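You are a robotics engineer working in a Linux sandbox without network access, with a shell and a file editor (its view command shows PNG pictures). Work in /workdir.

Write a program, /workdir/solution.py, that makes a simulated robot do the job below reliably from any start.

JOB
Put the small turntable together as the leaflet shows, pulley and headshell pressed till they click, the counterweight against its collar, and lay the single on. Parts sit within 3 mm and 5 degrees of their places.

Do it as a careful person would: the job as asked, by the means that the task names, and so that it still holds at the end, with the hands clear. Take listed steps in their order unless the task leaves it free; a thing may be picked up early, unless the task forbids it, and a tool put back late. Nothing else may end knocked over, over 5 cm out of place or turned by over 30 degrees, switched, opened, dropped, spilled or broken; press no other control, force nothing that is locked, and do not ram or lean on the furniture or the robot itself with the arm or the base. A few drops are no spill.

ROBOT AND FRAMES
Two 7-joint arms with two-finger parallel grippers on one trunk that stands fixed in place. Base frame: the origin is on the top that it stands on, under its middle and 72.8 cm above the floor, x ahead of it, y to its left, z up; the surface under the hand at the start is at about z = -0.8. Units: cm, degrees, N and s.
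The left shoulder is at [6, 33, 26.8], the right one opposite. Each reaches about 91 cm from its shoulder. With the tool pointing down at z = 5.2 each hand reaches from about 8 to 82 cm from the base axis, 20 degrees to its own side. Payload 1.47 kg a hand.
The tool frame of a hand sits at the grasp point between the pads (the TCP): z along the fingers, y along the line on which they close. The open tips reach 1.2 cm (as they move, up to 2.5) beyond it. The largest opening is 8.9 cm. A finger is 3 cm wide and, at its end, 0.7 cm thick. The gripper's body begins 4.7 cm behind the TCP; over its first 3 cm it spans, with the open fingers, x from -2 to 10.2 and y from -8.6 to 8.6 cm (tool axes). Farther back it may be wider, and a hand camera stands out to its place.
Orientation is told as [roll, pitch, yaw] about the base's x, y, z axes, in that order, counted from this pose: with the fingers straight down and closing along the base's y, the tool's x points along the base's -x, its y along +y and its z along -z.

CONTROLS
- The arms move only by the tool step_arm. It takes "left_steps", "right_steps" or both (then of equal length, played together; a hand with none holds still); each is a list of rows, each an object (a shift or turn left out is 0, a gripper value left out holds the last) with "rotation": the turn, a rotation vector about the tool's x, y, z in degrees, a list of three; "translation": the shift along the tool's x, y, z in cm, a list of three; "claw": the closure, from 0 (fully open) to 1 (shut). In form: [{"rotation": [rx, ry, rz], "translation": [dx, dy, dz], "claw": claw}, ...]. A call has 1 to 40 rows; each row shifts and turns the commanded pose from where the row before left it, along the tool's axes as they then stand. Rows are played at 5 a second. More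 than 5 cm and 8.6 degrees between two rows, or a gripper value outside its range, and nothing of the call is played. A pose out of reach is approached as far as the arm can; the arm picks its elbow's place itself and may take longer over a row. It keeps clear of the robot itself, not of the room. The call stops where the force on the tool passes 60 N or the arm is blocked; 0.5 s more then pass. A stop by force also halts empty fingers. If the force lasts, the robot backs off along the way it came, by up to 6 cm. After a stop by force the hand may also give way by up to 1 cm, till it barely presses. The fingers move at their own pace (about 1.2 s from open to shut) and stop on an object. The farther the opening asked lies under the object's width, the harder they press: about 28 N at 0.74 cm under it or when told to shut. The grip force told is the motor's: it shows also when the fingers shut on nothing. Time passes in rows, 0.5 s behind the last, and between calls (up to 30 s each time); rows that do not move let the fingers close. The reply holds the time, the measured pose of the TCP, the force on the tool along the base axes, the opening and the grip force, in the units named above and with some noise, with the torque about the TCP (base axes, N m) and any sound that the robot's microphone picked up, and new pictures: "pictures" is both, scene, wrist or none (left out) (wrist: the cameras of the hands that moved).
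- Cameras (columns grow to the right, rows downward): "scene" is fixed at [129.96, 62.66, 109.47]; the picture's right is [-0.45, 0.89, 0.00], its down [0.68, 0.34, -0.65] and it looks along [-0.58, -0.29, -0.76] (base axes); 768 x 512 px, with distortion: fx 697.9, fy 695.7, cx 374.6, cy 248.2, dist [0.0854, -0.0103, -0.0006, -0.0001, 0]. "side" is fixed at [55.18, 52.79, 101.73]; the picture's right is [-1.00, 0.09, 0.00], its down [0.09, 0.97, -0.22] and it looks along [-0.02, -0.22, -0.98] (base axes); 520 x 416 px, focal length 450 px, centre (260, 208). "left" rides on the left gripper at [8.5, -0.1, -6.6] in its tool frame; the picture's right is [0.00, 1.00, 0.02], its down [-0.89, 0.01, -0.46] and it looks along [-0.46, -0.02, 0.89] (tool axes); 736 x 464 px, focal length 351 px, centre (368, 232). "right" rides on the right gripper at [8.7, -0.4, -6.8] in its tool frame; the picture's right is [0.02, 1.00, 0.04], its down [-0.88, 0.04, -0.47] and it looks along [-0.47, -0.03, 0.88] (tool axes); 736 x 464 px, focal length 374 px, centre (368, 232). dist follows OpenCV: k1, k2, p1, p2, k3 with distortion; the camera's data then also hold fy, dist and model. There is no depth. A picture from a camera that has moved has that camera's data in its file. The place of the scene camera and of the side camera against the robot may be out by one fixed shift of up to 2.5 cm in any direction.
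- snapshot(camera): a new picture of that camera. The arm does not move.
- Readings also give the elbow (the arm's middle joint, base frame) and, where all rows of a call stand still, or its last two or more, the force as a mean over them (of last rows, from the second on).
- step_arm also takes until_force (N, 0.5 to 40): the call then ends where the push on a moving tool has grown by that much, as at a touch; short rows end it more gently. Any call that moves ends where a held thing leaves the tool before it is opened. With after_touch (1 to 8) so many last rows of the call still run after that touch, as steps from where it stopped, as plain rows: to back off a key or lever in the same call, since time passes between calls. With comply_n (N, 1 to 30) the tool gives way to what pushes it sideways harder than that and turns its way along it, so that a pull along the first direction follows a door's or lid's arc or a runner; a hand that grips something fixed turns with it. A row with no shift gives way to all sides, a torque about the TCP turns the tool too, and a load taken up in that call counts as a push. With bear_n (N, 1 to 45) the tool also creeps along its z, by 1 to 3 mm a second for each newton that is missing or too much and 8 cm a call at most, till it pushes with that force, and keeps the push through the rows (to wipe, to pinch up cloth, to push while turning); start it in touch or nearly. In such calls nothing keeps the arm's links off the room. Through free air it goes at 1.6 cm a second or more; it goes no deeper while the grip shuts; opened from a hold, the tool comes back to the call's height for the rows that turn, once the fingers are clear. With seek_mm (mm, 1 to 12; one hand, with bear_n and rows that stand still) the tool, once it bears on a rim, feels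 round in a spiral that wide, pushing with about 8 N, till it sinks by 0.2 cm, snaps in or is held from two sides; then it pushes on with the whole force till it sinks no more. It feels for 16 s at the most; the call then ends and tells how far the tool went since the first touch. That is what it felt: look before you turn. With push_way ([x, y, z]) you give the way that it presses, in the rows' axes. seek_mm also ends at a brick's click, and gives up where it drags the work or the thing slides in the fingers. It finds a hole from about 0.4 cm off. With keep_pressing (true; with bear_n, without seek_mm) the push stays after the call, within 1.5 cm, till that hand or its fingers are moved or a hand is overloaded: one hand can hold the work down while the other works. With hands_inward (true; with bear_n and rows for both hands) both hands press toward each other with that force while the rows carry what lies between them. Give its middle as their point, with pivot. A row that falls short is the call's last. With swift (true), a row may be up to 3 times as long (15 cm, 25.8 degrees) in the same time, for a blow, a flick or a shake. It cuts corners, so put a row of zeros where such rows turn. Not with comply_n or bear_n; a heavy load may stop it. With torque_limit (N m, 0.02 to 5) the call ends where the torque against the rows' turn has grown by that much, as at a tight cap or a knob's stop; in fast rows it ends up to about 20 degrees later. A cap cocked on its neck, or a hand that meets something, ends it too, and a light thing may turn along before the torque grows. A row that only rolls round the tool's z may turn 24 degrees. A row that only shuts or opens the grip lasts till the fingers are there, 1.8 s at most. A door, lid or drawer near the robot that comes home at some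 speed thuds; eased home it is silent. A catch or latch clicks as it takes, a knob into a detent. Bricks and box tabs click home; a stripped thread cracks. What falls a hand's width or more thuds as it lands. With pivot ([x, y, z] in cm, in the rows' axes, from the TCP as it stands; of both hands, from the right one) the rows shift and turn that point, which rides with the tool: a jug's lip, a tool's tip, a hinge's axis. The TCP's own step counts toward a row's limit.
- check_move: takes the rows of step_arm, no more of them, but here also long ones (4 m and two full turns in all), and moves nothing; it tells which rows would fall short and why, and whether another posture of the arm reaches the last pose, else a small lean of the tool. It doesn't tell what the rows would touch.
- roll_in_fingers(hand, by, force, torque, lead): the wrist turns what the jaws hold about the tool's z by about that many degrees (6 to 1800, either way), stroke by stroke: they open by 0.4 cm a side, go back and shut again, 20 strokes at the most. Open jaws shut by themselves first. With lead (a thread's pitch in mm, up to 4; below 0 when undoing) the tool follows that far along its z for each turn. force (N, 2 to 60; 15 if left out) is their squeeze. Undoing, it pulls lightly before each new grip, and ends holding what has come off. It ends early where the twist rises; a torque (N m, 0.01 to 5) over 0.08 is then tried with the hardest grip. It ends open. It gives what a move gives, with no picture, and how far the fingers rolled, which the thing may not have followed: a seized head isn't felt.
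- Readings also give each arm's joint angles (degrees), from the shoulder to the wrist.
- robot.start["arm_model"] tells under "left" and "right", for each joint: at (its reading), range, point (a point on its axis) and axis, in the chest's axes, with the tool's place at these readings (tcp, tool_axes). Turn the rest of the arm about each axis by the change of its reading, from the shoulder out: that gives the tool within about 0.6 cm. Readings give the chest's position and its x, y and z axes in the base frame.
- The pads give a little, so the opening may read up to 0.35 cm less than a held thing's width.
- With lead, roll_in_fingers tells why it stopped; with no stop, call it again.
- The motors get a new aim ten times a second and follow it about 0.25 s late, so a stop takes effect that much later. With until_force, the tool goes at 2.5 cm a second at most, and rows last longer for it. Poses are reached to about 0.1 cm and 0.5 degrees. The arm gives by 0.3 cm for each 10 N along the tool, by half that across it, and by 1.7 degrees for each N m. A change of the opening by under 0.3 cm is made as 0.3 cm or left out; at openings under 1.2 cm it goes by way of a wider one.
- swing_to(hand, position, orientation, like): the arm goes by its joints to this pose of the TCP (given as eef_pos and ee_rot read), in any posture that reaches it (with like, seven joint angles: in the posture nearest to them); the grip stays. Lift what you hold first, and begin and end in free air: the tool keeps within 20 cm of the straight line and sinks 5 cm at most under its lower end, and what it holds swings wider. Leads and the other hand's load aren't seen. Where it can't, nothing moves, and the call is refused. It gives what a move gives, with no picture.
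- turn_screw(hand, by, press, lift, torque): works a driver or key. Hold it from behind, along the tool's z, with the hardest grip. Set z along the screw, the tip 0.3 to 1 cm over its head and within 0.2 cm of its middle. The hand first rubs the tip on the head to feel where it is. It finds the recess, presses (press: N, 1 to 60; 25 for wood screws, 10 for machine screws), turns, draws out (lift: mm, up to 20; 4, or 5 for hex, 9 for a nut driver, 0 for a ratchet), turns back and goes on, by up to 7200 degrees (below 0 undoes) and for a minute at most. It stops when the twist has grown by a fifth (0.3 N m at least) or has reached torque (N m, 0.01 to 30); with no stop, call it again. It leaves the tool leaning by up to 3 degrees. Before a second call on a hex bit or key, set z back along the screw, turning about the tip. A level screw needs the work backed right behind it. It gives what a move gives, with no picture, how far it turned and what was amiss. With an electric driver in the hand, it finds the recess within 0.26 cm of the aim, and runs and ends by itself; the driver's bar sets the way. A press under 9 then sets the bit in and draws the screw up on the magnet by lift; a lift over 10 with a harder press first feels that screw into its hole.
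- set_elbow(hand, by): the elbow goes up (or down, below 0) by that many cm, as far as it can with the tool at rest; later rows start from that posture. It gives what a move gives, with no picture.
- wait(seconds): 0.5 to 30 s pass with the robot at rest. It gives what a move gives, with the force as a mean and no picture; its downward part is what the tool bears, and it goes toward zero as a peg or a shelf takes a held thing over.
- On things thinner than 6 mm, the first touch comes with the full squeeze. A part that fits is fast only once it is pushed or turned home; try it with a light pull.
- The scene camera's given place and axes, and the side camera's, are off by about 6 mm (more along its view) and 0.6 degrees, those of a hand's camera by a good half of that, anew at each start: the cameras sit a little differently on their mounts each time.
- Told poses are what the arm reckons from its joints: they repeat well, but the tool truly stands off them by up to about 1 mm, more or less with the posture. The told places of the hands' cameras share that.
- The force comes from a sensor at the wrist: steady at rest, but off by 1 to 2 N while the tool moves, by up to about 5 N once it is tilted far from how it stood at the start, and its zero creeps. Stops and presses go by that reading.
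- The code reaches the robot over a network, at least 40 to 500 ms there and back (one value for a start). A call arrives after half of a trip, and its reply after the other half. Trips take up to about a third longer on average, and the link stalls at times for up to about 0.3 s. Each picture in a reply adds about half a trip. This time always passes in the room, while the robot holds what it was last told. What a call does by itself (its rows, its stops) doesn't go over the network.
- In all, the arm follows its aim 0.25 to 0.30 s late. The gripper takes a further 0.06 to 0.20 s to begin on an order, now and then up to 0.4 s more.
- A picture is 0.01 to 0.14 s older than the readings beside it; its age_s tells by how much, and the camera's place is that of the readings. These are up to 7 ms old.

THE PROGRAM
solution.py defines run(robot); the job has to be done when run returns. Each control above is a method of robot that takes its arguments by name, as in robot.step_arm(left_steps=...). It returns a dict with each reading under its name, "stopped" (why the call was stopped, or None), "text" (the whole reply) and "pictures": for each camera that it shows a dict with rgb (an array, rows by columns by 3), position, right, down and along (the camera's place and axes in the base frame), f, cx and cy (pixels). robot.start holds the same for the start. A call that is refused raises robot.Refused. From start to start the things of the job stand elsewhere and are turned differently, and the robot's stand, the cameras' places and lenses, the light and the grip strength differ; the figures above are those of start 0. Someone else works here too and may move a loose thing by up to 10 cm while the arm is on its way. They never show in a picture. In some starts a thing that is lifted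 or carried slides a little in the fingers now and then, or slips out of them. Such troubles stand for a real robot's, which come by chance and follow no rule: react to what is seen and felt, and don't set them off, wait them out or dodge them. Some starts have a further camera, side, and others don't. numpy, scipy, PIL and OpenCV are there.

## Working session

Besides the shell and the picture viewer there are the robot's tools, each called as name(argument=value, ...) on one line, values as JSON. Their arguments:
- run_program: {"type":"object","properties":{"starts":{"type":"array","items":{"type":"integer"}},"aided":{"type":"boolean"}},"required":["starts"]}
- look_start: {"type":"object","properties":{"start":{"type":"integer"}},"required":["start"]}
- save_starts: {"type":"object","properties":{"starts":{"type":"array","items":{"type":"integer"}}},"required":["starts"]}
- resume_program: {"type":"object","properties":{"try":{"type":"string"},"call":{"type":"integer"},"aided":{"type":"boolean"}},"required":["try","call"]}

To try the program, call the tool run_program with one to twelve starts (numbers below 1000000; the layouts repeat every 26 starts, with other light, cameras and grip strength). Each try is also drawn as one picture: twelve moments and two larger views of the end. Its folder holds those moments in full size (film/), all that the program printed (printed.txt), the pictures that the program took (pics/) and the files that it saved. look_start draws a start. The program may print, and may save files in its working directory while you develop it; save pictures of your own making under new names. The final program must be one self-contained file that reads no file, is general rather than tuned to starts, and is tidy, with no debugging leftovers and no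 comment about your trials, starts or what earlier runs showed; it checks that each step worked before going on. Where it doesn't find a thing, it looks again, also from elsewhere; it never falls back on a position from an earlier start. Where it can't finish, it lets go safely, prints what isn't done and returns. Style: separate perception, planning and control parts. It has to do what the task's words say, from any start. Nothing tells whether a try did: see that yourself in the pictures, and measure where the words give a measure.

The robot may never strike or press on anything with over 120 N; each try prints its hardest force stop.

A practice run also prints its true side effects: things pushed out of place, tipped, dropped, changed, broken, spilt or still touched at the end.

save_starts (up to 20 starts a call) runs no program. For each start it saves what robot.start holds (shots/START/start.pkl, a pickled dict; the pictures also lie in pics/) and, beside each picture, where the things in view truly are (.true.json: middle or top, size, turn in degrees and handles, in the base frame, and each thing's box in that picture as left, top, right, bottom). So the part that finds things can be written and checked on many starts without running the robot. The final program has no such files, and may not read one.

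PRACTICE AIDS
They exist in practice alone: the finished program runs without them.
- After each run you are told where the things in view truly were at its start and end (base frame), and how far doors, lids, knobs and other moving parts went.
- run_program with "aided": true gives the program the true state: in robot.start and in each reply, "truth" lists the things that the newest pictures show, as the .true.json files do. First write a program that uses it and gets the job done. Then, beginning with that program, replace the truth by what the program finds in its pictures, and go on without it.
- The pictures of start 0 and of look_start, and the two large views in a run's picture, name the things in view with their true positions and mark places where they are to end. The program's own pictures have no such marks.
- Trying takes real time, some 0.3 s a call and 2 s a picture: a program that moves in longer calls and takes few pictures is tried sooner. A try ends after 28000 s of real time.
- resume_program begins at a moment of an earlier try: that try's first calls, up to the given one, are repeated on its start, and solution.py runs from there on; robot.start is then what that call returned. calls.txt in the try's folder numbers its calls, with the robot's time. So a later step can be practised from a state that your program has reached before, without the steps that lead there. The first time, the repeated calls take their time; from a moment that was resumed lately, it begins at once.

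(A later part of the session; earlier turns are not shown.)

```bash
cd /workdir && wc -l src/*.py && cat src/70_cell.py
```

```text
  101 src/00_head.py
  191 src/10_solids.py
  178 src/12_models.py
  279 src/20_vision.py
   64 src/30_search.py
  188 src/32_parts.py
   63 src/34_layout.py
  174 src/40_kinematics.py
   65 src/42_views.py
  151 src/45_grasps.py
   81 src/47_handling.py
  168 src/60_arm.py
  156 src/70_cell.py
  339 src/80_job.py
 2198 total
# ======================================================================================
# Control: getting about and keeping track of things
# ======================================================================================


class Workbench:
    """The left arm, which works, the right one, which watches, and what they know of the scene."""

    # Points on the board to look at, and the wished side and lean of the camera.
    SURVEY = ((-27, 5, 0, -10), (-10, 10, 0, -10), (8, 10, 0, -15), (26, 10, 0, -25),
              (26, 10, 110, 0), (9, 11, 90, 0), (-9, 11, 90, 5), (-27, 9, 70, 0))
    ROUND = ((0, 10), (50, -25), (100, 10))
    CLEAR_HEIGHT, LOOKOUT_HEIGHT = 24.0, 41.0

    def __init__(self, robot):
        self.robot, self.scene = robot, Scene()
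        self.arm, self.lookout = Arm(robot, "left"), Arm(robot, "right")

    def obstacles(self, *ignored, arm=None, wary=False):
        """What a hand must keep off; if wary, also wherever unseen things may stand."""
        zones = ["leaflet", "anything"] if wary else ["leaflet"]
        other = self.arm if arm is self.lookout else self.lookout
        return Obstacles([*self.scene.others(*ignored), other.body(),
                          *(model(zone, self.scene["board"].frame) for zone in zones)])

    def travel(self, goal, arm=None, wary=False):
        """Takes a hand, by default the left, through free air to a pose."""
        arm, obstacles = arm or self.arm, self.obstacles(arm=arm, wary=wary)
        need(goal, "no pose is in reach")
        route = plan_route(arm.chain, arm.joints, arm.aim, goal, arm.riders(), obstacles)
        if route is None:
            start, end = (shift(max(self.CLEAR_HEIGHT - frame[2, 3], 0) * Z) @ frame
                          for frame in (arm.aim, goal))
            arm.move(start)
            arm.swing(end)
            route = [end, goal]
        arm.move(*route[1:])
        room = obstacles.gaps(carry(goal, arm.riders()), 3).min()
        if abs(arm.joints[2]) > 15 and room >= 3 and arm.chain.posture(goal) is not None:
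            arm.swing(goal)

    def back_off(self):
        """Draws the empty hand out from among the things and lets whatever moves come to rest."""
        arm = self.arm
        if not arm.held and self.obstacles().gaps(carry(arm.tool, arm.riders()), 2).min() < 2:
            arm.feel(shift(4 * unit(0.3 * Z - arm.tool[:3, 2])) @ arm.aim, force=15, pace=0.5)
        self.robot.wait(seconds=2)

    def view_of(self, point, distance, side, lean):
        arm = self.arm
        self.travel(plan_viewpoint(arm.chain, arm.camera, self.obstacles(wary=True), point,
                                   distance, side, lean), wary=True)
        if arm.opening < MAX_OPENING - 0.5:
            arm.open_to(MAX_OPENING)
        return arm.look()

    def sweep(self, variation):
        """Views of the whole board; each variation takes them from other places."""
        board, nudge = self.scene["board"].frame, (0, -8, 3)[variation % 3]
        return [self.view_of(carry(board, (x, y + nudge, 0)), 31 + min(variation, 4), side, lean)
                for x, y, side, lean in self.SURVEY]

    def find_work(self, variation):
        """Finds the board in the fixed cameras, then everything on it with the left hand's."""
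        scene = self.scene
        if variation % 2 == 0 or "board" not in scene:
            views = [View(self.robot.snapshot(camera=camera)["pictures"][camera], Mount())
                     for camera in self.robot.start["pictures"] if camera != "right"]
            board, score = find_board(views, self.arm.chain.shoulder * Y / 3 + 50 * X, 50)
            need(score > 0.25, "the board is not to be seen")
            scene.put(board)
        self.post_lookout()
        views = self.sweep(variation)
        scene.put(*find_layout(views, scene["board"].position))
        need("plinth" in scene, "the plinth is not to be seen")
        review(scene, PARTS, views, scene["board"].position, 48)
        self.post_lookout()
        landmarks = [scene[name] for name in ("board", "plinth", *STANDS) if name in scene]
        calibrate_by_edges([self.watch()], landmarks, np.zeros(6), FAR[2:], scene.others())

    def post_lookout(self):
        """Puts the right hand's camera over the leaflet, facing the plinth."""
        arm, board = self.lookout, self.scene["board"].frame
        goal = plan_lookout(arm.chain, arm.camera, arm.joints, Obstacles([model("leaflet", board)]),
                            *carry(board, [(-14, -26, 43), (0, -3, 6)]))
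        need(goal, "the right hand has no place to watch from")
        if separation(arm.aim, goal)[1] > 20:
            arm.move(shift(max(self.LOOKOUT_HEIGHT - arm.aim[2, 3], 0) * Z) @ arm.aim)
        arm.swing(goal)

    @contextmanager
    def plinth_held(self):
        """The right hand bears on the deck meanwhile, so that the plinth cannot slide."""
        arm, post = self.lookout, self.lookout.aim
        goal = plan_steadying(arm.chain, self.obstacles(arm=arm), self.scene["plinth"],
                              self.arm.chain.links(self.arm.joints))
        above = need(goal, "the right hand cannot reach the plinth") @ shift(-12 * Z)
        arm.open_to(0)
        try:
            self.travel(above, arm)
            arm.tare()
            need(arm.feel(goal @ shift(0.6 * Z), force=4, pace=0.4), "the deck is not to be felt")
            need(separation(arm.tool, goal)[0] < 1.8, "the right hand met something")
            arm.press(-Z, 30, 1)
            yield
        finally:
            self.arm.ease()
            if arm.tool[2, 3] < above[2, 3]:
                arm.move(arm.tool, above, pace=1.5)
            self.travel(post, arm)
            arm.open_to(MAX_OPENING)

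    def watch(self):
        """A view from the lookout."""
        return self.lookout.look(self.arm.body(), *([self.arm.load()] if self.arm.held else []))

    def loose(self):
        """What is known but not part of the assembly."""
        return self.scene.others(*self.scene.assembled)

    def relocate_assembly(self):
        """Looks from the lookout whether the plinth is still in its place, and finds it if not."""
        views, assembly = [self.watch()], self.scene.assembly()
        if edge_support(assembly, views, self.loose(), 1.5) < SURE:
            found, support = wide_fit(assembly, views, SLIDING, self.loose())
            if support < LIKELY:
                found = find_plinth(assembly, views, assembly.position, 14, SLIDING) or assembly
            self.scene.move_assembly(found.frame)

    def track_assembly(self, views):
        """Fits the plinth and what it carries to close views."""
        assembly, support = best_fit(self.scene.assembly(), views, (1, 1, 0.2, 0.2, 0.2, 3),
                                     self.loose())
        need(support > LIKELY, "the plinth is not where it was")
        self.scene.move_assembly(assembly.frame)

    def look_around(self, point, variation):
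        return [self.view_of(point, 28, side + (0, -40, 40)[variation % 3], lean)
                for side, lean in self.ROUND]

    def search(self, name, variation):
        """Looks for a part round where it was last, then over the whole board."""
        scene = self.scene
        names = [name, *(part for part in PARTS if part not in (name, *scene.assembled))]
        if name in scene.last_seen:
            spot = scene.last_seen[name] * (1, 1, 0)
            spot += floor_under(np.array([spot]), scene.others())[0].clip(-1) * Z
            views = self.look_around(spot, variation)
            if scene["plinth"].distance(np.array([spot]))[0] < 6:
                self.track_assembly(views)
            review(scene, names, views, spot, 16)
        if name not in scene:
            review(scene, names, self.sweep(variation), scene["board"].position, 48)
        need(name in scene, "it is not to be seen")
```

```bash
cd /workdir && cat src/80_job.py
```

```text
# ======================================================================================
# Control: the job
# ======================================================================================


class Step:
    """Takes one part, fits it and checks that it sits."""

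    NEAR_ENOUGH = 0.25
    # How far a part may have shifted and turned in the fingers.
    STEADY = (0.1, 0.05, 0.05, 0.05, 0.1, 0.1)
    PINCH_SLIDING = (0.5, 0.05, 0.3, 1, 6, 3)
    DISC_SLIDING = (1, 0, 1, 4, 0, 2)
    # How far it may lie off its seat once it is let go.
    SETTLING = (0.25, 0.25, 0.25, 1, 1, 2)

    def __init__(self, bench, fitting):
        self.bench, self.arm, self.scene = bench, bench.arm, bench.scene
        self.fitting, self.name = fitting, fitting.name
        self.spin, self.clicked = pose(), False
        self.taken_at, self.goes_in_grip = None, 0

    def attempt(self, number):
        """One go at the step, from whatever state the last one left."""
        if number or self.name not in self.scene:
            self.take_stock(number)
        if not self.sits() and not self.wants_pressing():
            if not self.arm.held:
                self.take()
            if not self.engaged(self.arm.load()):
                self.offer()
            self.push_home()
            self.let_go()
        if self.wants_pressing():
            self.press_down()
        need(self.sits(), "it does not sit")
        if self.scene[self.name].is_round:
            self.scene.put(self.fitting.seated(self.scene))
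        self.scene.assembled.append(self.name)

    def take_stock(self, number):
        if number and self.name not in self.scene:
            self.scene.last_seen[self.name] = self.arm.tool[:3, 3]
        self.bench.back_off()
        self.bench.relocate_assembly()
        self.goes_in_grip += 1
        if self.arm.held and self.goes_in_grip > 1:
            self.put_back()
        if not self.arm.held:
            self.bench.search(self.name, number)

    def give_up(self, _):
        if self.arm.held:
            self.put_back()
        self.bench.back_off()

    def still_sits(self, views):
        """Whether a later look at the fitted part finds nothing amiss."""
        part, support = wide_fit(self.scene[self.name], views, self.SETTLING, self.scene.others())
        self.scene.put(part)
        return support > 0.3 and self.sits()

    def sits(self):
        """Whether the part is known to be in its seat, and has clicked if it should."""
        if self.name not in self.scene:
            return False
        part, seated = self.scene[self.name], self.fitting.seated(self.scene)
        if self.fitting.clicks:
            return self.clicked and self.engaged(part)
        to_go, aside = self.fitting.shortfall(self.scene, part)
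        if not self.engaged(part) or max(to_go, aside) > self.NEAR_ENOUGH:
            return False
        askew = min(separation(twin.frame, seated.frame)[1] for twin in twins(self.fitting, part))
        if part.is_round:
            askew = min(angle_between(twin.up, seated.up) for twin in twins(self.fitting, part))
        return askew < 3 + 6 / part.extent ** 2

    def wants_pressing(self):
        """Whether the part stands on its pin and has only to be pressed down."""
        return (self.fitting.clicks and self.fitting.goes_down and not self.clicked
                and self.name in self.scene and self.engaged(self.scene[self.name]))

    def engaged(self, part):
        """Whether the part is already some way onto its pin."""
        to_go, aside = self.fitting.shortfall(self.scene, part)
        return aside < 0.3 and -0.5 < to_go < self.fitting.travel - 0.3

    def track_part(self, views):
        part = confirmed(self.scene[self.name], views, self.scene.others(), (1, 1, 0.2, 3, 3, 10))
        self.scene.put(need(part, "it is not where it was"))
        return part

    def look_closely(self, tool, part):
        arm = self.arm
        self.bench.travel(plan_close_look(arm.chain, arm.camera, self.bench.obstacles(),
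                                          arm.riders(), tool, part))
        return arm.look()

    def take(self):
        arm, bench = self.arm, self.bench
        plan = plan_picking(arm.chain, bench.obstacles(self.name), self.scene, self.fitting)
        part, grasp = need(plan, "there is no way to grasp it")
        self.scene.put(part)
        arm.open_to(max(grasp.opening, 4))
        views = [self.look_closely(grasp.path(part)[1], part)]
        part = self.track_part(views)
        arm.open_to(grasp.opening)
        bench.travel(grasp.path(part)[0])
        part = self.track_part([*views, arm.look()])
        hover, *path = grasp.path(part)
        arm.settle(hover, hover[:3, 2], 0.06)
        if arm.feel(*path, force=7, pace=0.4):
            need(separation(arm.tool, path[-1])[0] < 0.25, "the fingers met something")
            arm.move(shift(0.15 * Z) @ arm.aim)
        arm.grip(part, grasp)
        self.scene.forget(self.name)
        self.taken_at, self.goes_in_grip = arm.aim, 0
        self.spin = turn(Z, heading((inverse(self.fitting.seated(self.scene).frame) @ part.frame)[:3, 0]))
        if not self.engaged(part):
            arm.move(shift(4 * Z) @ arm.aim, pace=1)

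    def put_back(self):
        """Lets go of the part: on its pin if it is on, else where it was taken from."""
        arm = self.arm
        if not self.engaged(arm.load()):
            self.bench.travel(shift(3 * Z) @ self.taken_at)
            arm.feel(self.taken_at, force=4, pace=0.2)
        self.scene.put(model(self.name, arm.load().frame))
        self.release()

    def release(self):
        arm = self.arm
        arm.open_to(arm.opening + self.fitting.slack)
        arm.move(arm.aim @ shift(-4 * Z), pace=1)

    def goal(self, gap):
        return self.fitting.tool_at(self.scene, self.spin, self.arm.held.frame, gap)

    def plan_spin(self):
        arm = self.arm
        spin, _ = plan_placing(arm.chain, self.bench.obstacles(), self.scene, self.fitting,
                               arm.held.frame, arm.opening)
        self.spin = need(spin, "it cannot be fitted as it is held")

    def measure_load(self, view, freedom):
        """Fits the part in the fingers, as having stayed put unless it has plainly slid."""
        load, support = best_fit(self.arm.load(), [view], self.STEADY, self.scene.others())
        slid = wide_fit(self.arm.load(), [view], freedom, self.scene.others())
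        if slid[1] > support + 0.08 or self.fitting.is_disc:
            load, support = slid
        need(support > 0.3, "it is not to be made out in the fingers")
        self.arm.correct_load(load)
        view.fingers = [*apart_from(load, view.fingers), load]

    def watch_assembly(self):
        """A view from the lookout, lined up with the assembly as the left hand knows it."""
        view, assembly = self.bench.watch(), self.scene.assembly()
        need(edge_support(assembly, [view], self.bench.loose(), 3) > 0.3,
             "the plinth is not where it was")
        calibrate_by_edges([view], [assembly], np.zeros(6), NEAR, self.bench.loose())
        return view

    def track_seat(self, views):
        """Fits the assembly, and the part's carrier within its play, to close views."""
        scene, carrier = self.scene, self.fitting.carrier
        self.bench.track_assembly(views)
        if carrier != "plinth":
            scene.put(best_fit(scene[carrier], views, (0.1, 0.1, 0.1, 1, 1, 2), scene.others())[0])

    def offer(self):
        """Brings the part before its seat and lines the two up."""
        arm, bench, fitting, scene = self.arm, self.bench, self.fitting, self.scene
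        self.plan_spin()
        if fitting.is_disc:
            scene.put(fit(scene[fitting.carrier], [self.watch_assembly()], (0.1, 0.1, 0, 0, 0, 0),
                          scene.others()))
            for gap in (fitting.travel + 3.5, fitting.travel + 0.8):
                bench.travel(self.goal(gap))
                self.measure_load(self.watch_assembly(), self.DISC_SLIDING)
        else:
            views = [self.look_closely(self.goal(0), model(self.name, fitting.seated(scene).frame))]
            self.measure_load(views[0], self.PINCH_SLIDING)
            bench.track_assembly(views)
            bench.travel(self.goal(fitting.travel + 1))
            views.append(arm.look())
            self.measure_load(views[1], self.PINCH_SLIDING)
            self.track_seat(views)
        self.line_up()

    def line_up(self, offset=ORIGIN):
        self.arm.settle(shift(offset) @ self.goal(self.fitting.travel + 0.3),
                        self.fitting.direction(self.scene))

    def to_go(self):
        return (self.goal(0)[:3, 3] - self.arm.tool[:3, 3]) @ self.fitting.direction(self.scene)

    def advance(self):
        """Moves the part along its way till it touches or should be home."""
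        way = self.fitting.direction(self.scene)
        self.arm.feel(shift((self.to_go() + 0.15) * way) @ self.arm.aim, force=4, pace=0.1)

    def disc_hangs(self):
        """Whether the lookout sees the disc higher than it should be by now."""
        disc, _ = wide_fit(self.arm.load(), [self.watch_assembly()], self.DISC_SLIDING,
                           self.scene.others())
        return (disc.position - (self.goal(0) @ self.arm.held.frame)[:3, 3])[2] > 0.4

    def lower_disc(self):
        """Lowers a disc over its pin, combing for it where need be. Tells whether it is on."""
        for trial in range(4):
            if trial or self.fitting.snug:
                self.arm.comb(0.85)
            self.advance()
            if not self.disc_hangs():
                return True
            self.arm.move(self.goal(self.fitting.travel + 0.8), pace=0.4)
            self.measure_load(self.watch_assembly(), self.DISC_SLIDING)
            self.line_up()
        return False

    def lower_part(self):
        """Lowers a small part, feeling for its seat where it catches. Tells whether it is on."""
        self.advance()
        for _ in range(2):
            if self.to_go() > 0.45:
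                self.arm.seek(-Z)
                self.advance()
        return self.engaged(self.arm.load())

    def thread_part(self):
        """Slides a part onto the loose tone arm, trying again beside where it butts."""
        side = np.cross(self.fitting.direction(self.scene), Z)
        for across, up in ((0, 0), (0, -1), (1, 0.5), (-1, 0.5), (0, 1.5), (-1.5, -1), (1.5, -1)):
            self.line_up(0.11 * (across * side + up * Z))
            self.advance()
            if self.engaged(self.arm.load()):
                return True
        return False

    def push_home(self):
        """Puts the part into its seat. What goes on sideways is pressed home in the grip."""
        arm, fitting, way = self.arm, self.fitting, self.fitting.direction(self.scene)
        arm.tare()
        clicks = arm.clicks
        slide_on = (self.lower_disc if fitting.is_disc else
                    self.lower_part if fitting.goes_down else self.thread_part)
        if self.engaged(arm.load()):
            self.advance()
        elif not slide_on():
            arm.move(self.goal(fitting.travel + 1), pace=0.5)
            raise Setback("it did not go on")
        if not fitting.goes_down and arm.clicks == clicks:
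            arm.press(way, 4, self.to_go() + 0.3)
            if arm.clicks == clicks and (fitting.clicks or self.to_go() > 0.2):
                with self.bench.plinth_held():
                    arm.press(way, 25, max(self.to_go(), 0) + 0.6)
        arm.ease()
        self.clicked |= arm.clicks > clicks

    def let_go(self):
        """Opens, draws back and looks where the part is."""
        self.scene.put(self.fitting.seated(self.scene))
        self.release()
        self.examine([self.watch_assembly() if self.fitting.is_disc else self.arm.look()])

    def examine(self, views):
        """Fits the part, which should be in its seat, to the views."""
        if not self.fitting.goes_down:
            self.track_seat(views)
        seated = self.fitting.seated(self.scene)
        part, support = wide_fit(seated, views, self.SETTLING, self.scene.others())
        self.scene.put(part)
        need(support > LIKELY, "it is not to be seen in its seat")

    def press_down(self):
        """Presses on the part's top with shut fingers till it clicks."""
        arm, seated = self.arm, self.fitting.seated(self.scene)
        goal = plan_pressing(arm.chain, self.bench.obstacles(self.name), arm.aim,
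                             2 * seated.middle - seated.position)
        above = shift(2 * Z) @ need(goal, "there is no way to press it")
        arm.open_to(0)
        self.bench.travel(above)
        arm.tare()
        clicks = arm.clicks
        arm.feel(shift(-0.2 * Z) @ goal, force=4, pace=0.2)
        arm.press(-Z, 52, 0.6)
        self.clicked = arm.clicks > clicks
        arm.move(arm.tool, above, pace=0.7)


class Job:
    """Fits the parts in the leaflet's order and goes over the whole at the end."""

    ATTEMPTS, ROUNDS = 4, 2
    IN_VIEW_AT_THE_END = ("tone arm", "counterweight", "headshell", "single")

    def __init__(self, bench):
        self.bench, self.scene = bench, bench.scene
        self.steps = [Step(bench, fitting) for fitting in FITTINGS]

    def persist(self, task, attempt, attempts=ATTEMPTS):
        """Repeats an attempt till it succeeds. Tells whether it did."""
        for number in range(attempts):
            try:
                attempt(number)
                return True
            except (Setback, self.bench.robot.Refused) as setback:
                print(f"{task}: {setback}")
        return False

    def open_steps(self):
        return [step for step in self.steps if step.name not in self.scene.assembled]

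    def inspect(self, variation):
        """Looks at the finished turntable from three sides and reopens steps that came undone."""
        views = self.bench.look_around(carry(self.scene["plinth"].frame, (3, 0, 8)), variation)
        self.bench.track_assembly(views)
        for step in self.steps:
            if step.name in self.IN_VIEW_AT_THE_END and not step.still_sits(views):
                print(f"{step.name}: it has come out of its seat")
                self.scene.assembled.remove(step.name)

    def assemble(self):
        for _ in range(self.ROUNDS):
            for step in self.open_steps():
                if not self.persist(step.name, step.attempt):
                    self.persist("letting go", step.give_up, 3)
                    return
            self.persist("the last look", self.inspect, 3)
            if not self.open_steps():
                return


def run(robot):
    job = Job(Workbench(robot))
    if job.persist("finding the work", job.bench.find_work):
        job.assemble()
    missing = [step.name for step in job.open_steps()]
    print(f"Not fitted: {', '.join(missing)}." if missing else "The turntable is put together.")
```

```bash
cd /workdir && cat src/40_kinematics.py src/42_views.py src/45_grasps.py src/47_handling.py
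```

```text
# ======================================================================================
# Planning: postures, clearances, routes and grasps
# ======================================================================================


def tool_pose(position, camera_side, lean=0.0):
    """The tool pointing down, its camera toward a heading and its wrist leaning that way."""
    return shift(position) @ turn(Z, camera_side) @ turn(Y, lean) @ turn(X, 180)


class Chain:
    """One arm's kinematics. Postures keep the elbow up: the third joint stays at zero."""

    MOVING = [0, 1, 3, 4, 5, 6]
    LINK_RADIUS = 6.0
    # How far the upper arm may lean back, where the room is not seen.
    BACKWARD_LEAN = 38.0

    def __init__(self, start, hand):
        arm = start["arm_model"][hand]
        chest = pose(np.transpose(start["chest axes"]), start["chest position"])
        self.readings, self.limits = np.array(arm["at"]), np.array(arm["range"])
        self.limits[1, 0] = -self.BACKWARD_LEAN
        self.points = carry(chest, arm["point"])
        self.axes = unit(np.array(arm["axis"]) @ chest[:3, :3].T)
        self.tool = chest @ pose(np.transpose(arm["tool_axes"]), arm["tcp"])
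        self.shoulder = self.points[0]

    def forward(self, joints):
        """The tool's pose, and each joint's point and axis."""
        rotation, offset, points, axes = np.eye(3), np.zeros(3), [], []
        for point, axis, angle in zip(self.points, self.axes, joints - self.readings):
            points.append(rotation @ point + offset)
            axes.append(rotation @ axis)
            rotation = rotation @ rotation_of(axis * angle)
            offset = points[-1] - rotation @ point
        return pose(rotation, offset) @ self.tool, np.array(points), np.array(axes)

    def links(self, joints):
        """Points along the middle of the arm, from the elbow to the hand."""
        tool, points, _ = self.forward(joints)
        corners = [points[3], points[5], points[6], carry(tool, -17 * Z)]
        return np.concatenate([np.linspace(a, b, 8) for a, b in zip(corners, corners[1:])])

    def solve(self, goal, seed):
        """Joints that reach the goal, continued from the seed; None if there are none."""
        joints = np.array(seed, float)
        for _ in range(25):
            tool, points, axes = self.forward(joints)
            twist = cv2.Rodrigues(goal[:3, :3] @ tool[:3, :3].T)[0].ravel()
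            error = np.concatenate([goal[:3, 3] - tool[:3, 3], 20 * twist])
            if error @ error < 0.002:
                return joints
            jacobian = np.hstack([np.cross(axes, tool[:3, 3] - points), 20 * axes])[self.MOVING]
            step = np.degrees(np.linalg.solve(jacobian @ jacobian.T + np.eye(6), jacobian @ error))
            joints[self.MOVING] += step * min(1, 35 / np.abs(step).max())
        return None

    def posture(self, goal):
        """The usual posture for a pose, with the wrist bent the usual way; None if out of reach."""
        azimuth = heading(goal[:3, 3] - 20 * goal[:3, 2] - self.shoulder) * self.axes[0, 2]
        for forearm in (0, 80, -80):
            seed = np.array([azimuth, 10, 0, 100, forearm, 70, 0])
            tool, _, axes = self.forward(seed)
            side = aligning(goal[:3, 2], tool[:3, 2])[:3, :3] @ goal[:3, 0]
            seed[6] = heading(side @ tool[:3, :3]) * (axes[6] @ tool[:3, 2])
            joints = self.solve(goal, seed)
            if joints is not None and self.strain(wrapped(joints)) < np.inf:
                return wrapped(joints)
        return None

    def strain(self, joints):
        """Grows near joint limits and singular postures; infinite where they are too near."""
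        room = np.minimum(joints - self.limits[:, 0], self.limits[:, 1] - joints)
        elbow, wrist = joints[3], joints[5]
        if room.min() < 2 or elbow < 30 or wrist < 8:
            return np.inf
        shortfalls = np.r_[1 - room / (20, 20, 20, 15, 50, 40, 35), 2 - elbow / 28, 1.3 - wrist / 27]
        return 2 * (np.maximum(shortfalls, 0) ** 2).sum()

    def trace(self, poses, joints):
        """The worst strain on the way through the poses, from the given joints on."""
        worst = 0.0
        for goal in poses:
            joints = self.solve(goal, joints)
            worst = np.inf if joints is None else max(worst, self.strain(joints))
            if worst == np.inf:
                break
        return worst


def hand_skin(opening):
    return skin(hand_solids(round(opening, 1)))


class Obstacles:
    """The solids that the hand and its load have to keep off."""

    def __init__(self, bodies):
        placed = [(solid, body.frame @ solid.frame) for body in bodies for solid in body.solids
                  if not isinstance(solid, Spot)]
        self.solids = [(solid, inverse(frame)) for solid, frame in placed]
        self.centres = np.array([frame[:3, 3] for _, frame in placed])
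        self.extents = np.array([np.abs(frame[:3, :3]) @ solid.half for solid, frame in placed])

    def gaps(self, points, enough):
        """The distance from the points to each solid, cut off at enough."""
        low, high = points.min(0) - enough, points.max(0) + enough
        near = np.all((self.centres + self.extents > low) & (self.centres - self.extents < high), 1)
        gaps = np.full(len(self.solids), float(enough))
        for index in np.flatnonzero(near):
            solid, unframe = self.solids[index]
            gaps[index] = min(enough, solid.distance(carry(unframe, points)).min())
        return gaps

    def crowding(self, points, poses):
        """Grows as points that ride through the poses come near things; infinite if they touch."""
        gaps = np.min([self.gaps(carry(frame, points), 0.8) for frame in poses], axis=0)
        return np.inf if gaps.min() < 0.03 else 3 * ((1 - gaps / 0.8) ** 2).sum()


def spaced(corners, pace, spin):
    """Poses along the corners that speed up and slow down, at most pace and spin apart."""
    lengths = [max(np.divide(separation(a, b), (pace, spin))) + 1e-9
               for a, b in zip(corners, corners[1:])]
    marks = np.r_[0, np.cumsum(lengths)]
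    speeds = np.array([1 / 3])
    while speeds.sum() < marks[-1]:
        ramp = np.arange(1, len(speeds) + 2) / 3
        speeds = np.minimum(1, np.minimum(ramp, ramp[::-1]))
    places = np.interp(np.cumsum(speeds) / speeds.sum() * marks[-1], marks, range(len(corners)))
    legs = np.minimum(places.astype(int), len(corners) - 2)
    return [between(corners[leg], corners[leg + 1], at - leg) for leg, at in zip(legs, places)]


def sweeps(chain, start, goal):
    """Ways between two poses: straight with a short or long turn, and along the joints' arcs."""
    x, y, z, w = Rotation.from_matrix((goal @ inverse(start))[:3, :3]).as_quat()
    short = wrapped(2 * heading((w, z)))
    tilted = turn(Z, -short, goal[:3, 3]) @ goal
    for angle in (short, short - 360 * np.sign(short)):
        distance, tilt = separation(start, tilted)
        shares = np.linspace(0, 1, 2 + int(max(distance / 2.5, (abs(angle) + tilt) / 10)))
        for early in (0, 1, -1):
            poses = []
            for share in shares:
                lead = early * min(share, 1 - share)
                frame = turn(Z, (share + lead) * angle) @ between(start, tilted, share - lead)
                poses.append(pose(frame[:3, :3], between(start, goal, share)[:3, 3]))
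            yield poses
    ends = [chain.posture(frame) for frame in (start, goal)]
    if all(joints is not None for joints in ends):
        count = 3 + int(np.abs(ends[0] - ends[1]).max() / 3)
        yield [start, *(chain.forward(j)[0] for j in np.linspace(*ends, count)[1:-1]), goal]


def plan_route(chain, joints, start, goal, riders, obstacles):
    """Corner poses of a way to the goal, raised till the riding points clear everything."""
    margin = 3.0
    needed = np.min([obstacles.gaps(carry(end, riders), margin) for end in (start, goal)], 0) - 0.1
    best, best_cost = None, np.inf
    for sweep in sweeps(chain, start, goal):
        lowest = min(start[2, 3], goal[2, 3])
        for height in lowest + np.array([0, 2, 4, 7, 10, 14, 19, 25]):
            poses = [shift(max(height - frame[2, 3], 0) * Z) @ frame for frame in sweep]
            if all((obstacles.gaps(carry(f, riders), margin) >= needed).all() for f in poses):
                strain = chain.trace([*poses[1:], goal], joints)
                if strain + len(poses) / 10 < best_cost:
                    best, best_cost = [start, *poses, goal], strain + len(poses) / 10
                if strain < 1.5:
                    return best
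    return best


def cheapest(options, further_cost):
    """The best option of (cost, option) pairs, or None, and its cost with the further one added."""
    best, best_cost = None, np.inf
    for cost, option in sorted(options, key=lambda pair: pair[0]):
        if cost > best_cost - 0.1:
            break
        cost += further_cost(option)
        if cost < best_cost:
            best, best_cost = option, cost
    return best, best_cost


def aimed(camera, tool, target, distance, raised=8):
    """The tool shifted till its camera sees the target, some degrees over the picture's middle."""
    return shift(target - carry(tool @ camera @ turn(X, raised), distance * Z)) @ tool


def pose_cost(chain, obstacles, poses, opening):
    """How awkward it is for the hand to pass through the poses."""
    crowding = obstacles.crowding(hand_skin(opening), poses)
    joints = chain.posture(poses[0]) if crowding < np.inf else None
    if joints is None:
        return np.inf
    return crowding + chain.trace(poses, joints) + (joints[6] / 200) ** 2


def plan_viewpoint(chain, camera, obstacles, target, distance, side, lean):
    """A tool pose that looks at the target, as near to the wished side and lean as is easy."""
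    outward = np.cross(target - chain.shoulder, Z)
    options = [((swing / 45) ** 2 + (tilt / 30) ** 2,
                aimed(camera, turn(outward, tilt) @ tool_pose(ORIGIN, side + swing, lean),
                      target, distance))
               for swing, tilt in product(range(-180, 180, 30), range(-30, 61, 15))]
    return cheapest(options, lambda tool: 3 * pose_cost(chain, obstacles, [tool], MAX_OPENING))[0]


def plan_close_look(chain, camera, obstacles, riders, tool, part):
    """A pose, turned like the tool, from which the camera looks past the fingers at the part."""

    def effort(goal):
        joints = chain.posture(goal)
        if joints is None or obstacles.gaps(carry(goal, riders), 2).min() < 2:
            return np.inf
        return chain.strain(joints)

    distance = 15 + min(part.extent, 6)
    options = [(farther / 5 + (19 - raised) / 10,
                aimed(camera, tool, part.middle, distance + farther, raised))
               for farther, raised in product((0, 3, 6, 10), (19, 10, 0))]
    options += [(4 + height / 5, shift(height * Z) @ tool) for height in (5, 8, 12)]
    return cheapest(options, effort)[0]


def plan_lookout(chain, camera, joints, obstacles, eye, target):
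    """A tool pose whose camera watches the target from a point, at any roll."""
    facing = shift(eye) @ aligning(Z, target - eye)

    def effort(tool):
        cost = pose_cost(chain, obstacles, [tool], MAX_OPENING)
        return cost if cost == np.inf else cost + np.abs(chain.posture(tool) - joints).sum() / 200

    return cheapest([(0, facing @ turn(Z, roll) @ turn(X, -8) @ inverse(camera))
                     for roll in range(0, 360, 15)], effort)[0]


@dataclass(eq=False)
class Grasp:
    """The tool's pose in a part's frame, the part's width there and how awkward it is."""

    tool: np.ndarray
    width: float
    cost: float = 0.0
    play: float = 1.2

    def dearer(self, cost, **changes):
        return replace(self, cost=self.cost + cost, **changes)

    @property
    def opening(self):
        return self.width + self.play

    def path(self, part):
        """The tool's poses from a few cm off to the grip."""
        return [part.frame @ self.tool @ shift(-back * Z) for back in (3, 1.2, 0)]


@dataclass(eq=False)
class Scoop(Grasp):
    """A grasp of a disc's rim: the lower finger slips under it at a slant and tips the disc up."""

    slant: float = 35.0

    def path(self, part):
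        entry = turn(Y, self.slant, -part.extent * X) @ shift((self.play / 2 - 0.2) * Z)
        tipped = turn(Y, self.slant - 20, STAND_RADIUS * X)
        entry, grip = (part.frame @ frame @ self.tool for frame in (entry, tipped))
        return [entry @ shift(-4 * Z), entry, between(entry, grip, 0.5), grip]


def pinch(point, camera_side, lean, width, floor, aside=None):
    """A grasp round a point from above whose lowest finger corner comes down to floor."""
    tilt = np.radians(lean)
    aside = np.clip(lean / 30, -0.8, 0.8) if aside is None else aside
    depth = (point[2] - floor - 1.5 * abs(np.sin(tilt)) + aside * np.sin(tilt)) / np.cos(tilt)
    depth = min(depth, 2.0)
    tool = tool_pose(point, camera_side, lean) @ shift((-aside, 0, depth - tip_reach(width)))
    return Grasp(tool, width, (lean / 30) ** 2 + 4 * max(0.45 - depth, 0))


def with_narrow(grasps):
    """The grasps, and the same with the fingers barely open, for tight places."""
    return [*grasps, *(grasp.dearer(2.5, play=0.6) for grasp in grasps)]


def round_grasps(width, middle, floor, leans=(0, -12, -22, -32, 15)):
    """Grasps across a round part at a height, also with the part near either edge of the pads."""
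    return with_narrow([*(pinch(middle * Z, 0, lean, width, floor) for lean in leans),
                        *(pinch(middle * Z, 0, 0, width, floor, aside).dearer(3)
                          for aside in (-0.8, 0.8))])


def hub_grasps():
    """Grasps across its disc or, failing that, its spindle."""
    leans = (0, -12, -22, -32, -45, 15, 30, 45)
    return [*round_grasps(5.2, HUB_HEIGHT / 2, -0.7, leans),
            *(pinch(3.0 * Z, 0, lean, 0.7, HUB_HEIGHT + 0.25).dearer(5) for lean in leans)]


def counterweight_grasps():
    """Grasps across its round side with the face that leads, -z, at the fingers' edge."""
    grasps = [(pinch(ORIGIN, 0, lean, 2.4, floor, 0.45 + lean / 20), cost)
              for floor, cost in ((-0.53, 2), (-0.95, 0)) for lean in (0, -15, -30, 15)]
    return with_narrow([grasp.dearer(cost, tool=turn(Y, 90) @ grasp.tool) for grasp, cost in grasps])


def headshell_grasps():
    """Grasps across its plate, preferably with the camera over the socket."""
    return with_narrow([pinch(1.2 * X + 0.2 * Z, side, lean, 1.6, -1.0, lean / 60).dearer(cost)
                        for side, cost in ((180, 0), (0, 2)) for lean in (0, -15, -30, -42, 15)])


def rim_grasps(radius, thickness, bite, play):
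    """The fingers over and under a disc's rim, the tool pointing along the disc's x."""
    grip = np.array([bite - radius - tip_reach(thickness), 0, thickness / 2])
    return [Scoop(pose(np.column_stack([up * Y, up * Z, X]), grip), thickness, cost, play, slant)
            for up in (1, -1) for cost, slant in ((0, 35), (5, 42))]


@dataclass(eq=False)
class Fitting:
    """How one part goes on: onto what, where there, which way (own axes) and how far.

    Tilt is how it stands in its seat when it is let go, and slack how far the fingers then open.
    """

    name: str
    carrier: str
    seat: np.ndarray
    way: np.ndarray
    travel: float
    grasps: list
    spin_step: int = 15
    reversible: bool = False
    clicks: bool = False
    snug: bool = False
    tilt: np.ndarray = field(default_factory=pose)
    slack: float = 1.0

    @property
    def is_disc(self):
        return isinstance(self.grasps[0], Scoop)

    @property
    def goes_down(self):
        return self.seat[2, :3] @ self.way < -0.5

    @property
    def spins(self):
        return [turn(Z, angle) for angle in range(0, 360, self.spin_step)]

    def seated(self, scene):
        return model(self.name, scene[self.carrier].frame @ self.seat)

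    def direction(self, scene):
        return self.seated(scene).frame[:3, :3] @ self.way

    def shortfall(self, scene, part):
        """How far the part has still to go into its seat, and how far it lies beside the way."""
        offset, way = self.seated(scene).position - part.position, self.direction(scene)
        return offset @ way, np.linalg.norm(np.cross(offset, way))

    def tool_at(self, scene, spin, held, gap):
        """The tool's pose when the part, held at a pose in the tool, is a gap short of its seat."""
        return self.seated(scene).frame @ spin @ shift(-gap * self.way) @ self.tilt @ inverse(held)


FITTINGS = (
    Fitting("pulley", "plinth", shift(MOTOR), -Z, 1.0, round_grasps(1.4, 0.7, 0.25),
            clicks=True),
    Fitting("idler", "plinth", shift(IDLER_POST), -Z, 1.1, round_grasps(3.0, 0.5, 0.13)),
    Fitting("hub", "plinth", shift(BEARING), -Z, SHAFT_LENGTH, hub_grasps()),
    Fitting("platter", "hub", shift(HUB_HEIGHT * Z), -Z, SPINDLE_TOP - HUB_HEIGHT,
            rim_grasps(7.5, PLATTER_HEIGHT, 2.0, 2.0), spin_step=5),
    Fitting("tone arm", "plinth", shift(ARM_POST) @ turn(Z, -90), -Z, 1.9,
            [pinch(1.9 * Z, 0, lean, 2.2, 0.4) for lean in (0, -10, -20, -30, 15)], spin_step=360),
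    Fitting("counterweight", "tone arm", shift(TUBE + (COLLAR_FACE - 0.8) * X) @ turn(Y, -90), -Z,
            COLLAR_FACE - STUB_END, counterweight_grasps(), reversible=True),
    Fitting("headshell", "tone arm", shift(TUBE + TUBE_END * X), -X, PLUG_END - TUBE_END,
            headshell_grasps(), spin_step=360, clicks=True),
    Fitting("adaptor", "hub", shift((HUB_HEIGHT + PLATTER_HEIGHT) * Z), -Z, 1.1,
            round_grasps(3.7, 0.7, 0.2)),
    Fitting("single", "adaptor", pose(), -Z, 1.2, rim_grasps(8.75, 0.18, 2.0, 1.8), spin_step=5,
            tilt=turn(Y, 4.6, 7.5 * X), slack=0.5, snug=True),
)


def slant_cost(tool):
    return (angle_between(tool[:3, 2], -Z) / 60) ** 2


def plan_placing(chain, obstacles, scene, fitting, held, width):
    """How to spin the part, held at a pose in the tool, in its seat, and what that costs."""

    def effort(spin):
        path = [fitting.tool_at(scene, spin, held, gap) for gap in (fitting.travel + 1, 1, 0)]
        path.append(path[-1] @ shift(-4 * Z))
        return pose_cost(chain, obstacles, path, width + fitting.slack)

    return cheapest([(slant_cost(fitting.tool_at(scene, spin, held, 0)), spin)
                     for spin in fitting.spins], effort)


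def twins(fitting, part):
    """The part in all the frames in which it looks the same."""
    frame = part.frame
    if part.is_round:
        frame = frame @ turn(Z, heading(frame[2, :3]))
    flips = [turn(X, 180, part.solids[0].frame[:3, 3])] if fitting.reversible else []
    return [part.at(frame @ flip @ spin) for flip in [pose(), *flips] for spin in fitting.spins]


def grasp_cost(chain, obstacles, part, grasp):
    """How awkward it is to take the part so. It is judged a little above where it seems to lie."""
    sunk = -obstacles.gaps(carry(part.frame, skin(part.solids)), 1).min()
    path = [shift(np.clip(sunk + 0.05, 0, 0.25) * Z) @ tool for tool in grasp.path(part)]
    crowding = obstacles.crowding(hand_skin(grasp.width), path[-1:])
    if crowding == np.inf:
        return np.inf
    return crowding / 3 + pose_cost(chain, obstacles, path, grasp.opening)


def plan_picking(chain, obstacles, scene, fitting):
    """The twin of the part and the grasp that serve best both to take it and to fit it."""

    @lru_cache(maxsize=None)
    def placing_cost(grasp):
        return plan_placing(chain, obstacles, scene, fitting, inverse(grasp.tool), grasp.width)[1]

    def effort(option):
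        cost = grasp_cost(chain, obstacles, *option)
        return cost if cost == np.inf else cost + placing_cost(option[1])

    return cheapest([(grasp.cost + slant_cost(part.frame @ grasp.tool), (part, grasp))
                     for part in twins(fitting, scene[fitting.name]) for grasp in fitting.grasps],
                    effort)[0]


def plan_pressing(chain, obstacles, tool, point):
    """A pose, turned as little from the tool's as is easy, with the shut fingers on a point."""
    options = [((swing / 90) ** 2, tool_pose(point + tip_reach(0) * Z, heading(tool[:3, 0]) + swing))
               for swing in range(-180, 180, 20)]
    return cheapest(options, lambda goal: pose_cost(chain, obstacles, [goal], 0))[0]


def plan_steadying(chain, obstacles, plinth, other_links):
    """A pose in which shut fingers bear on the deck, with the arm well clear of the other one."""

    def effort(tool):
        path = [tool @ shift(-back * Z) for back in (1.5, 6, 12)]
        cost = pose_cost(chain, obstacles, path, 0)
        if cost == np.inf:
            return cost
        joints = chain.posture(path[0])
        links = np.concatenate([chain.links(chain.solve(goal, joints)) for goal in path])
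        room = min(obstacles.gaps(links, 20).min() - chain.LINK_RADIUS,
                   cdist(links, other_links).min() - 2 * chain.LINK_RADIUS)
        return cost + 20 / room ** 2 if room > 1 else np.inf

    options = []
    spots = [(x, side * y, DECK) for x, y in ((-11, 7), (-9, 8), (2, 8), (4, 7)) for side in (-1, 1)]
    for spot, side in product(carry(plinth.frame, spots), range(0, 360, 30)):
        for lean, way in [(0, 0), *product((15, 30), range(0, 360, 60))]:
            tool = shift(spot) @ turn(toward(way), lean) @ tool_pose(tip_reach(0) * Z, side)
            options.append(((lean / 25) ** 2, tool))
    return cheapest(options, effort)[0]
```

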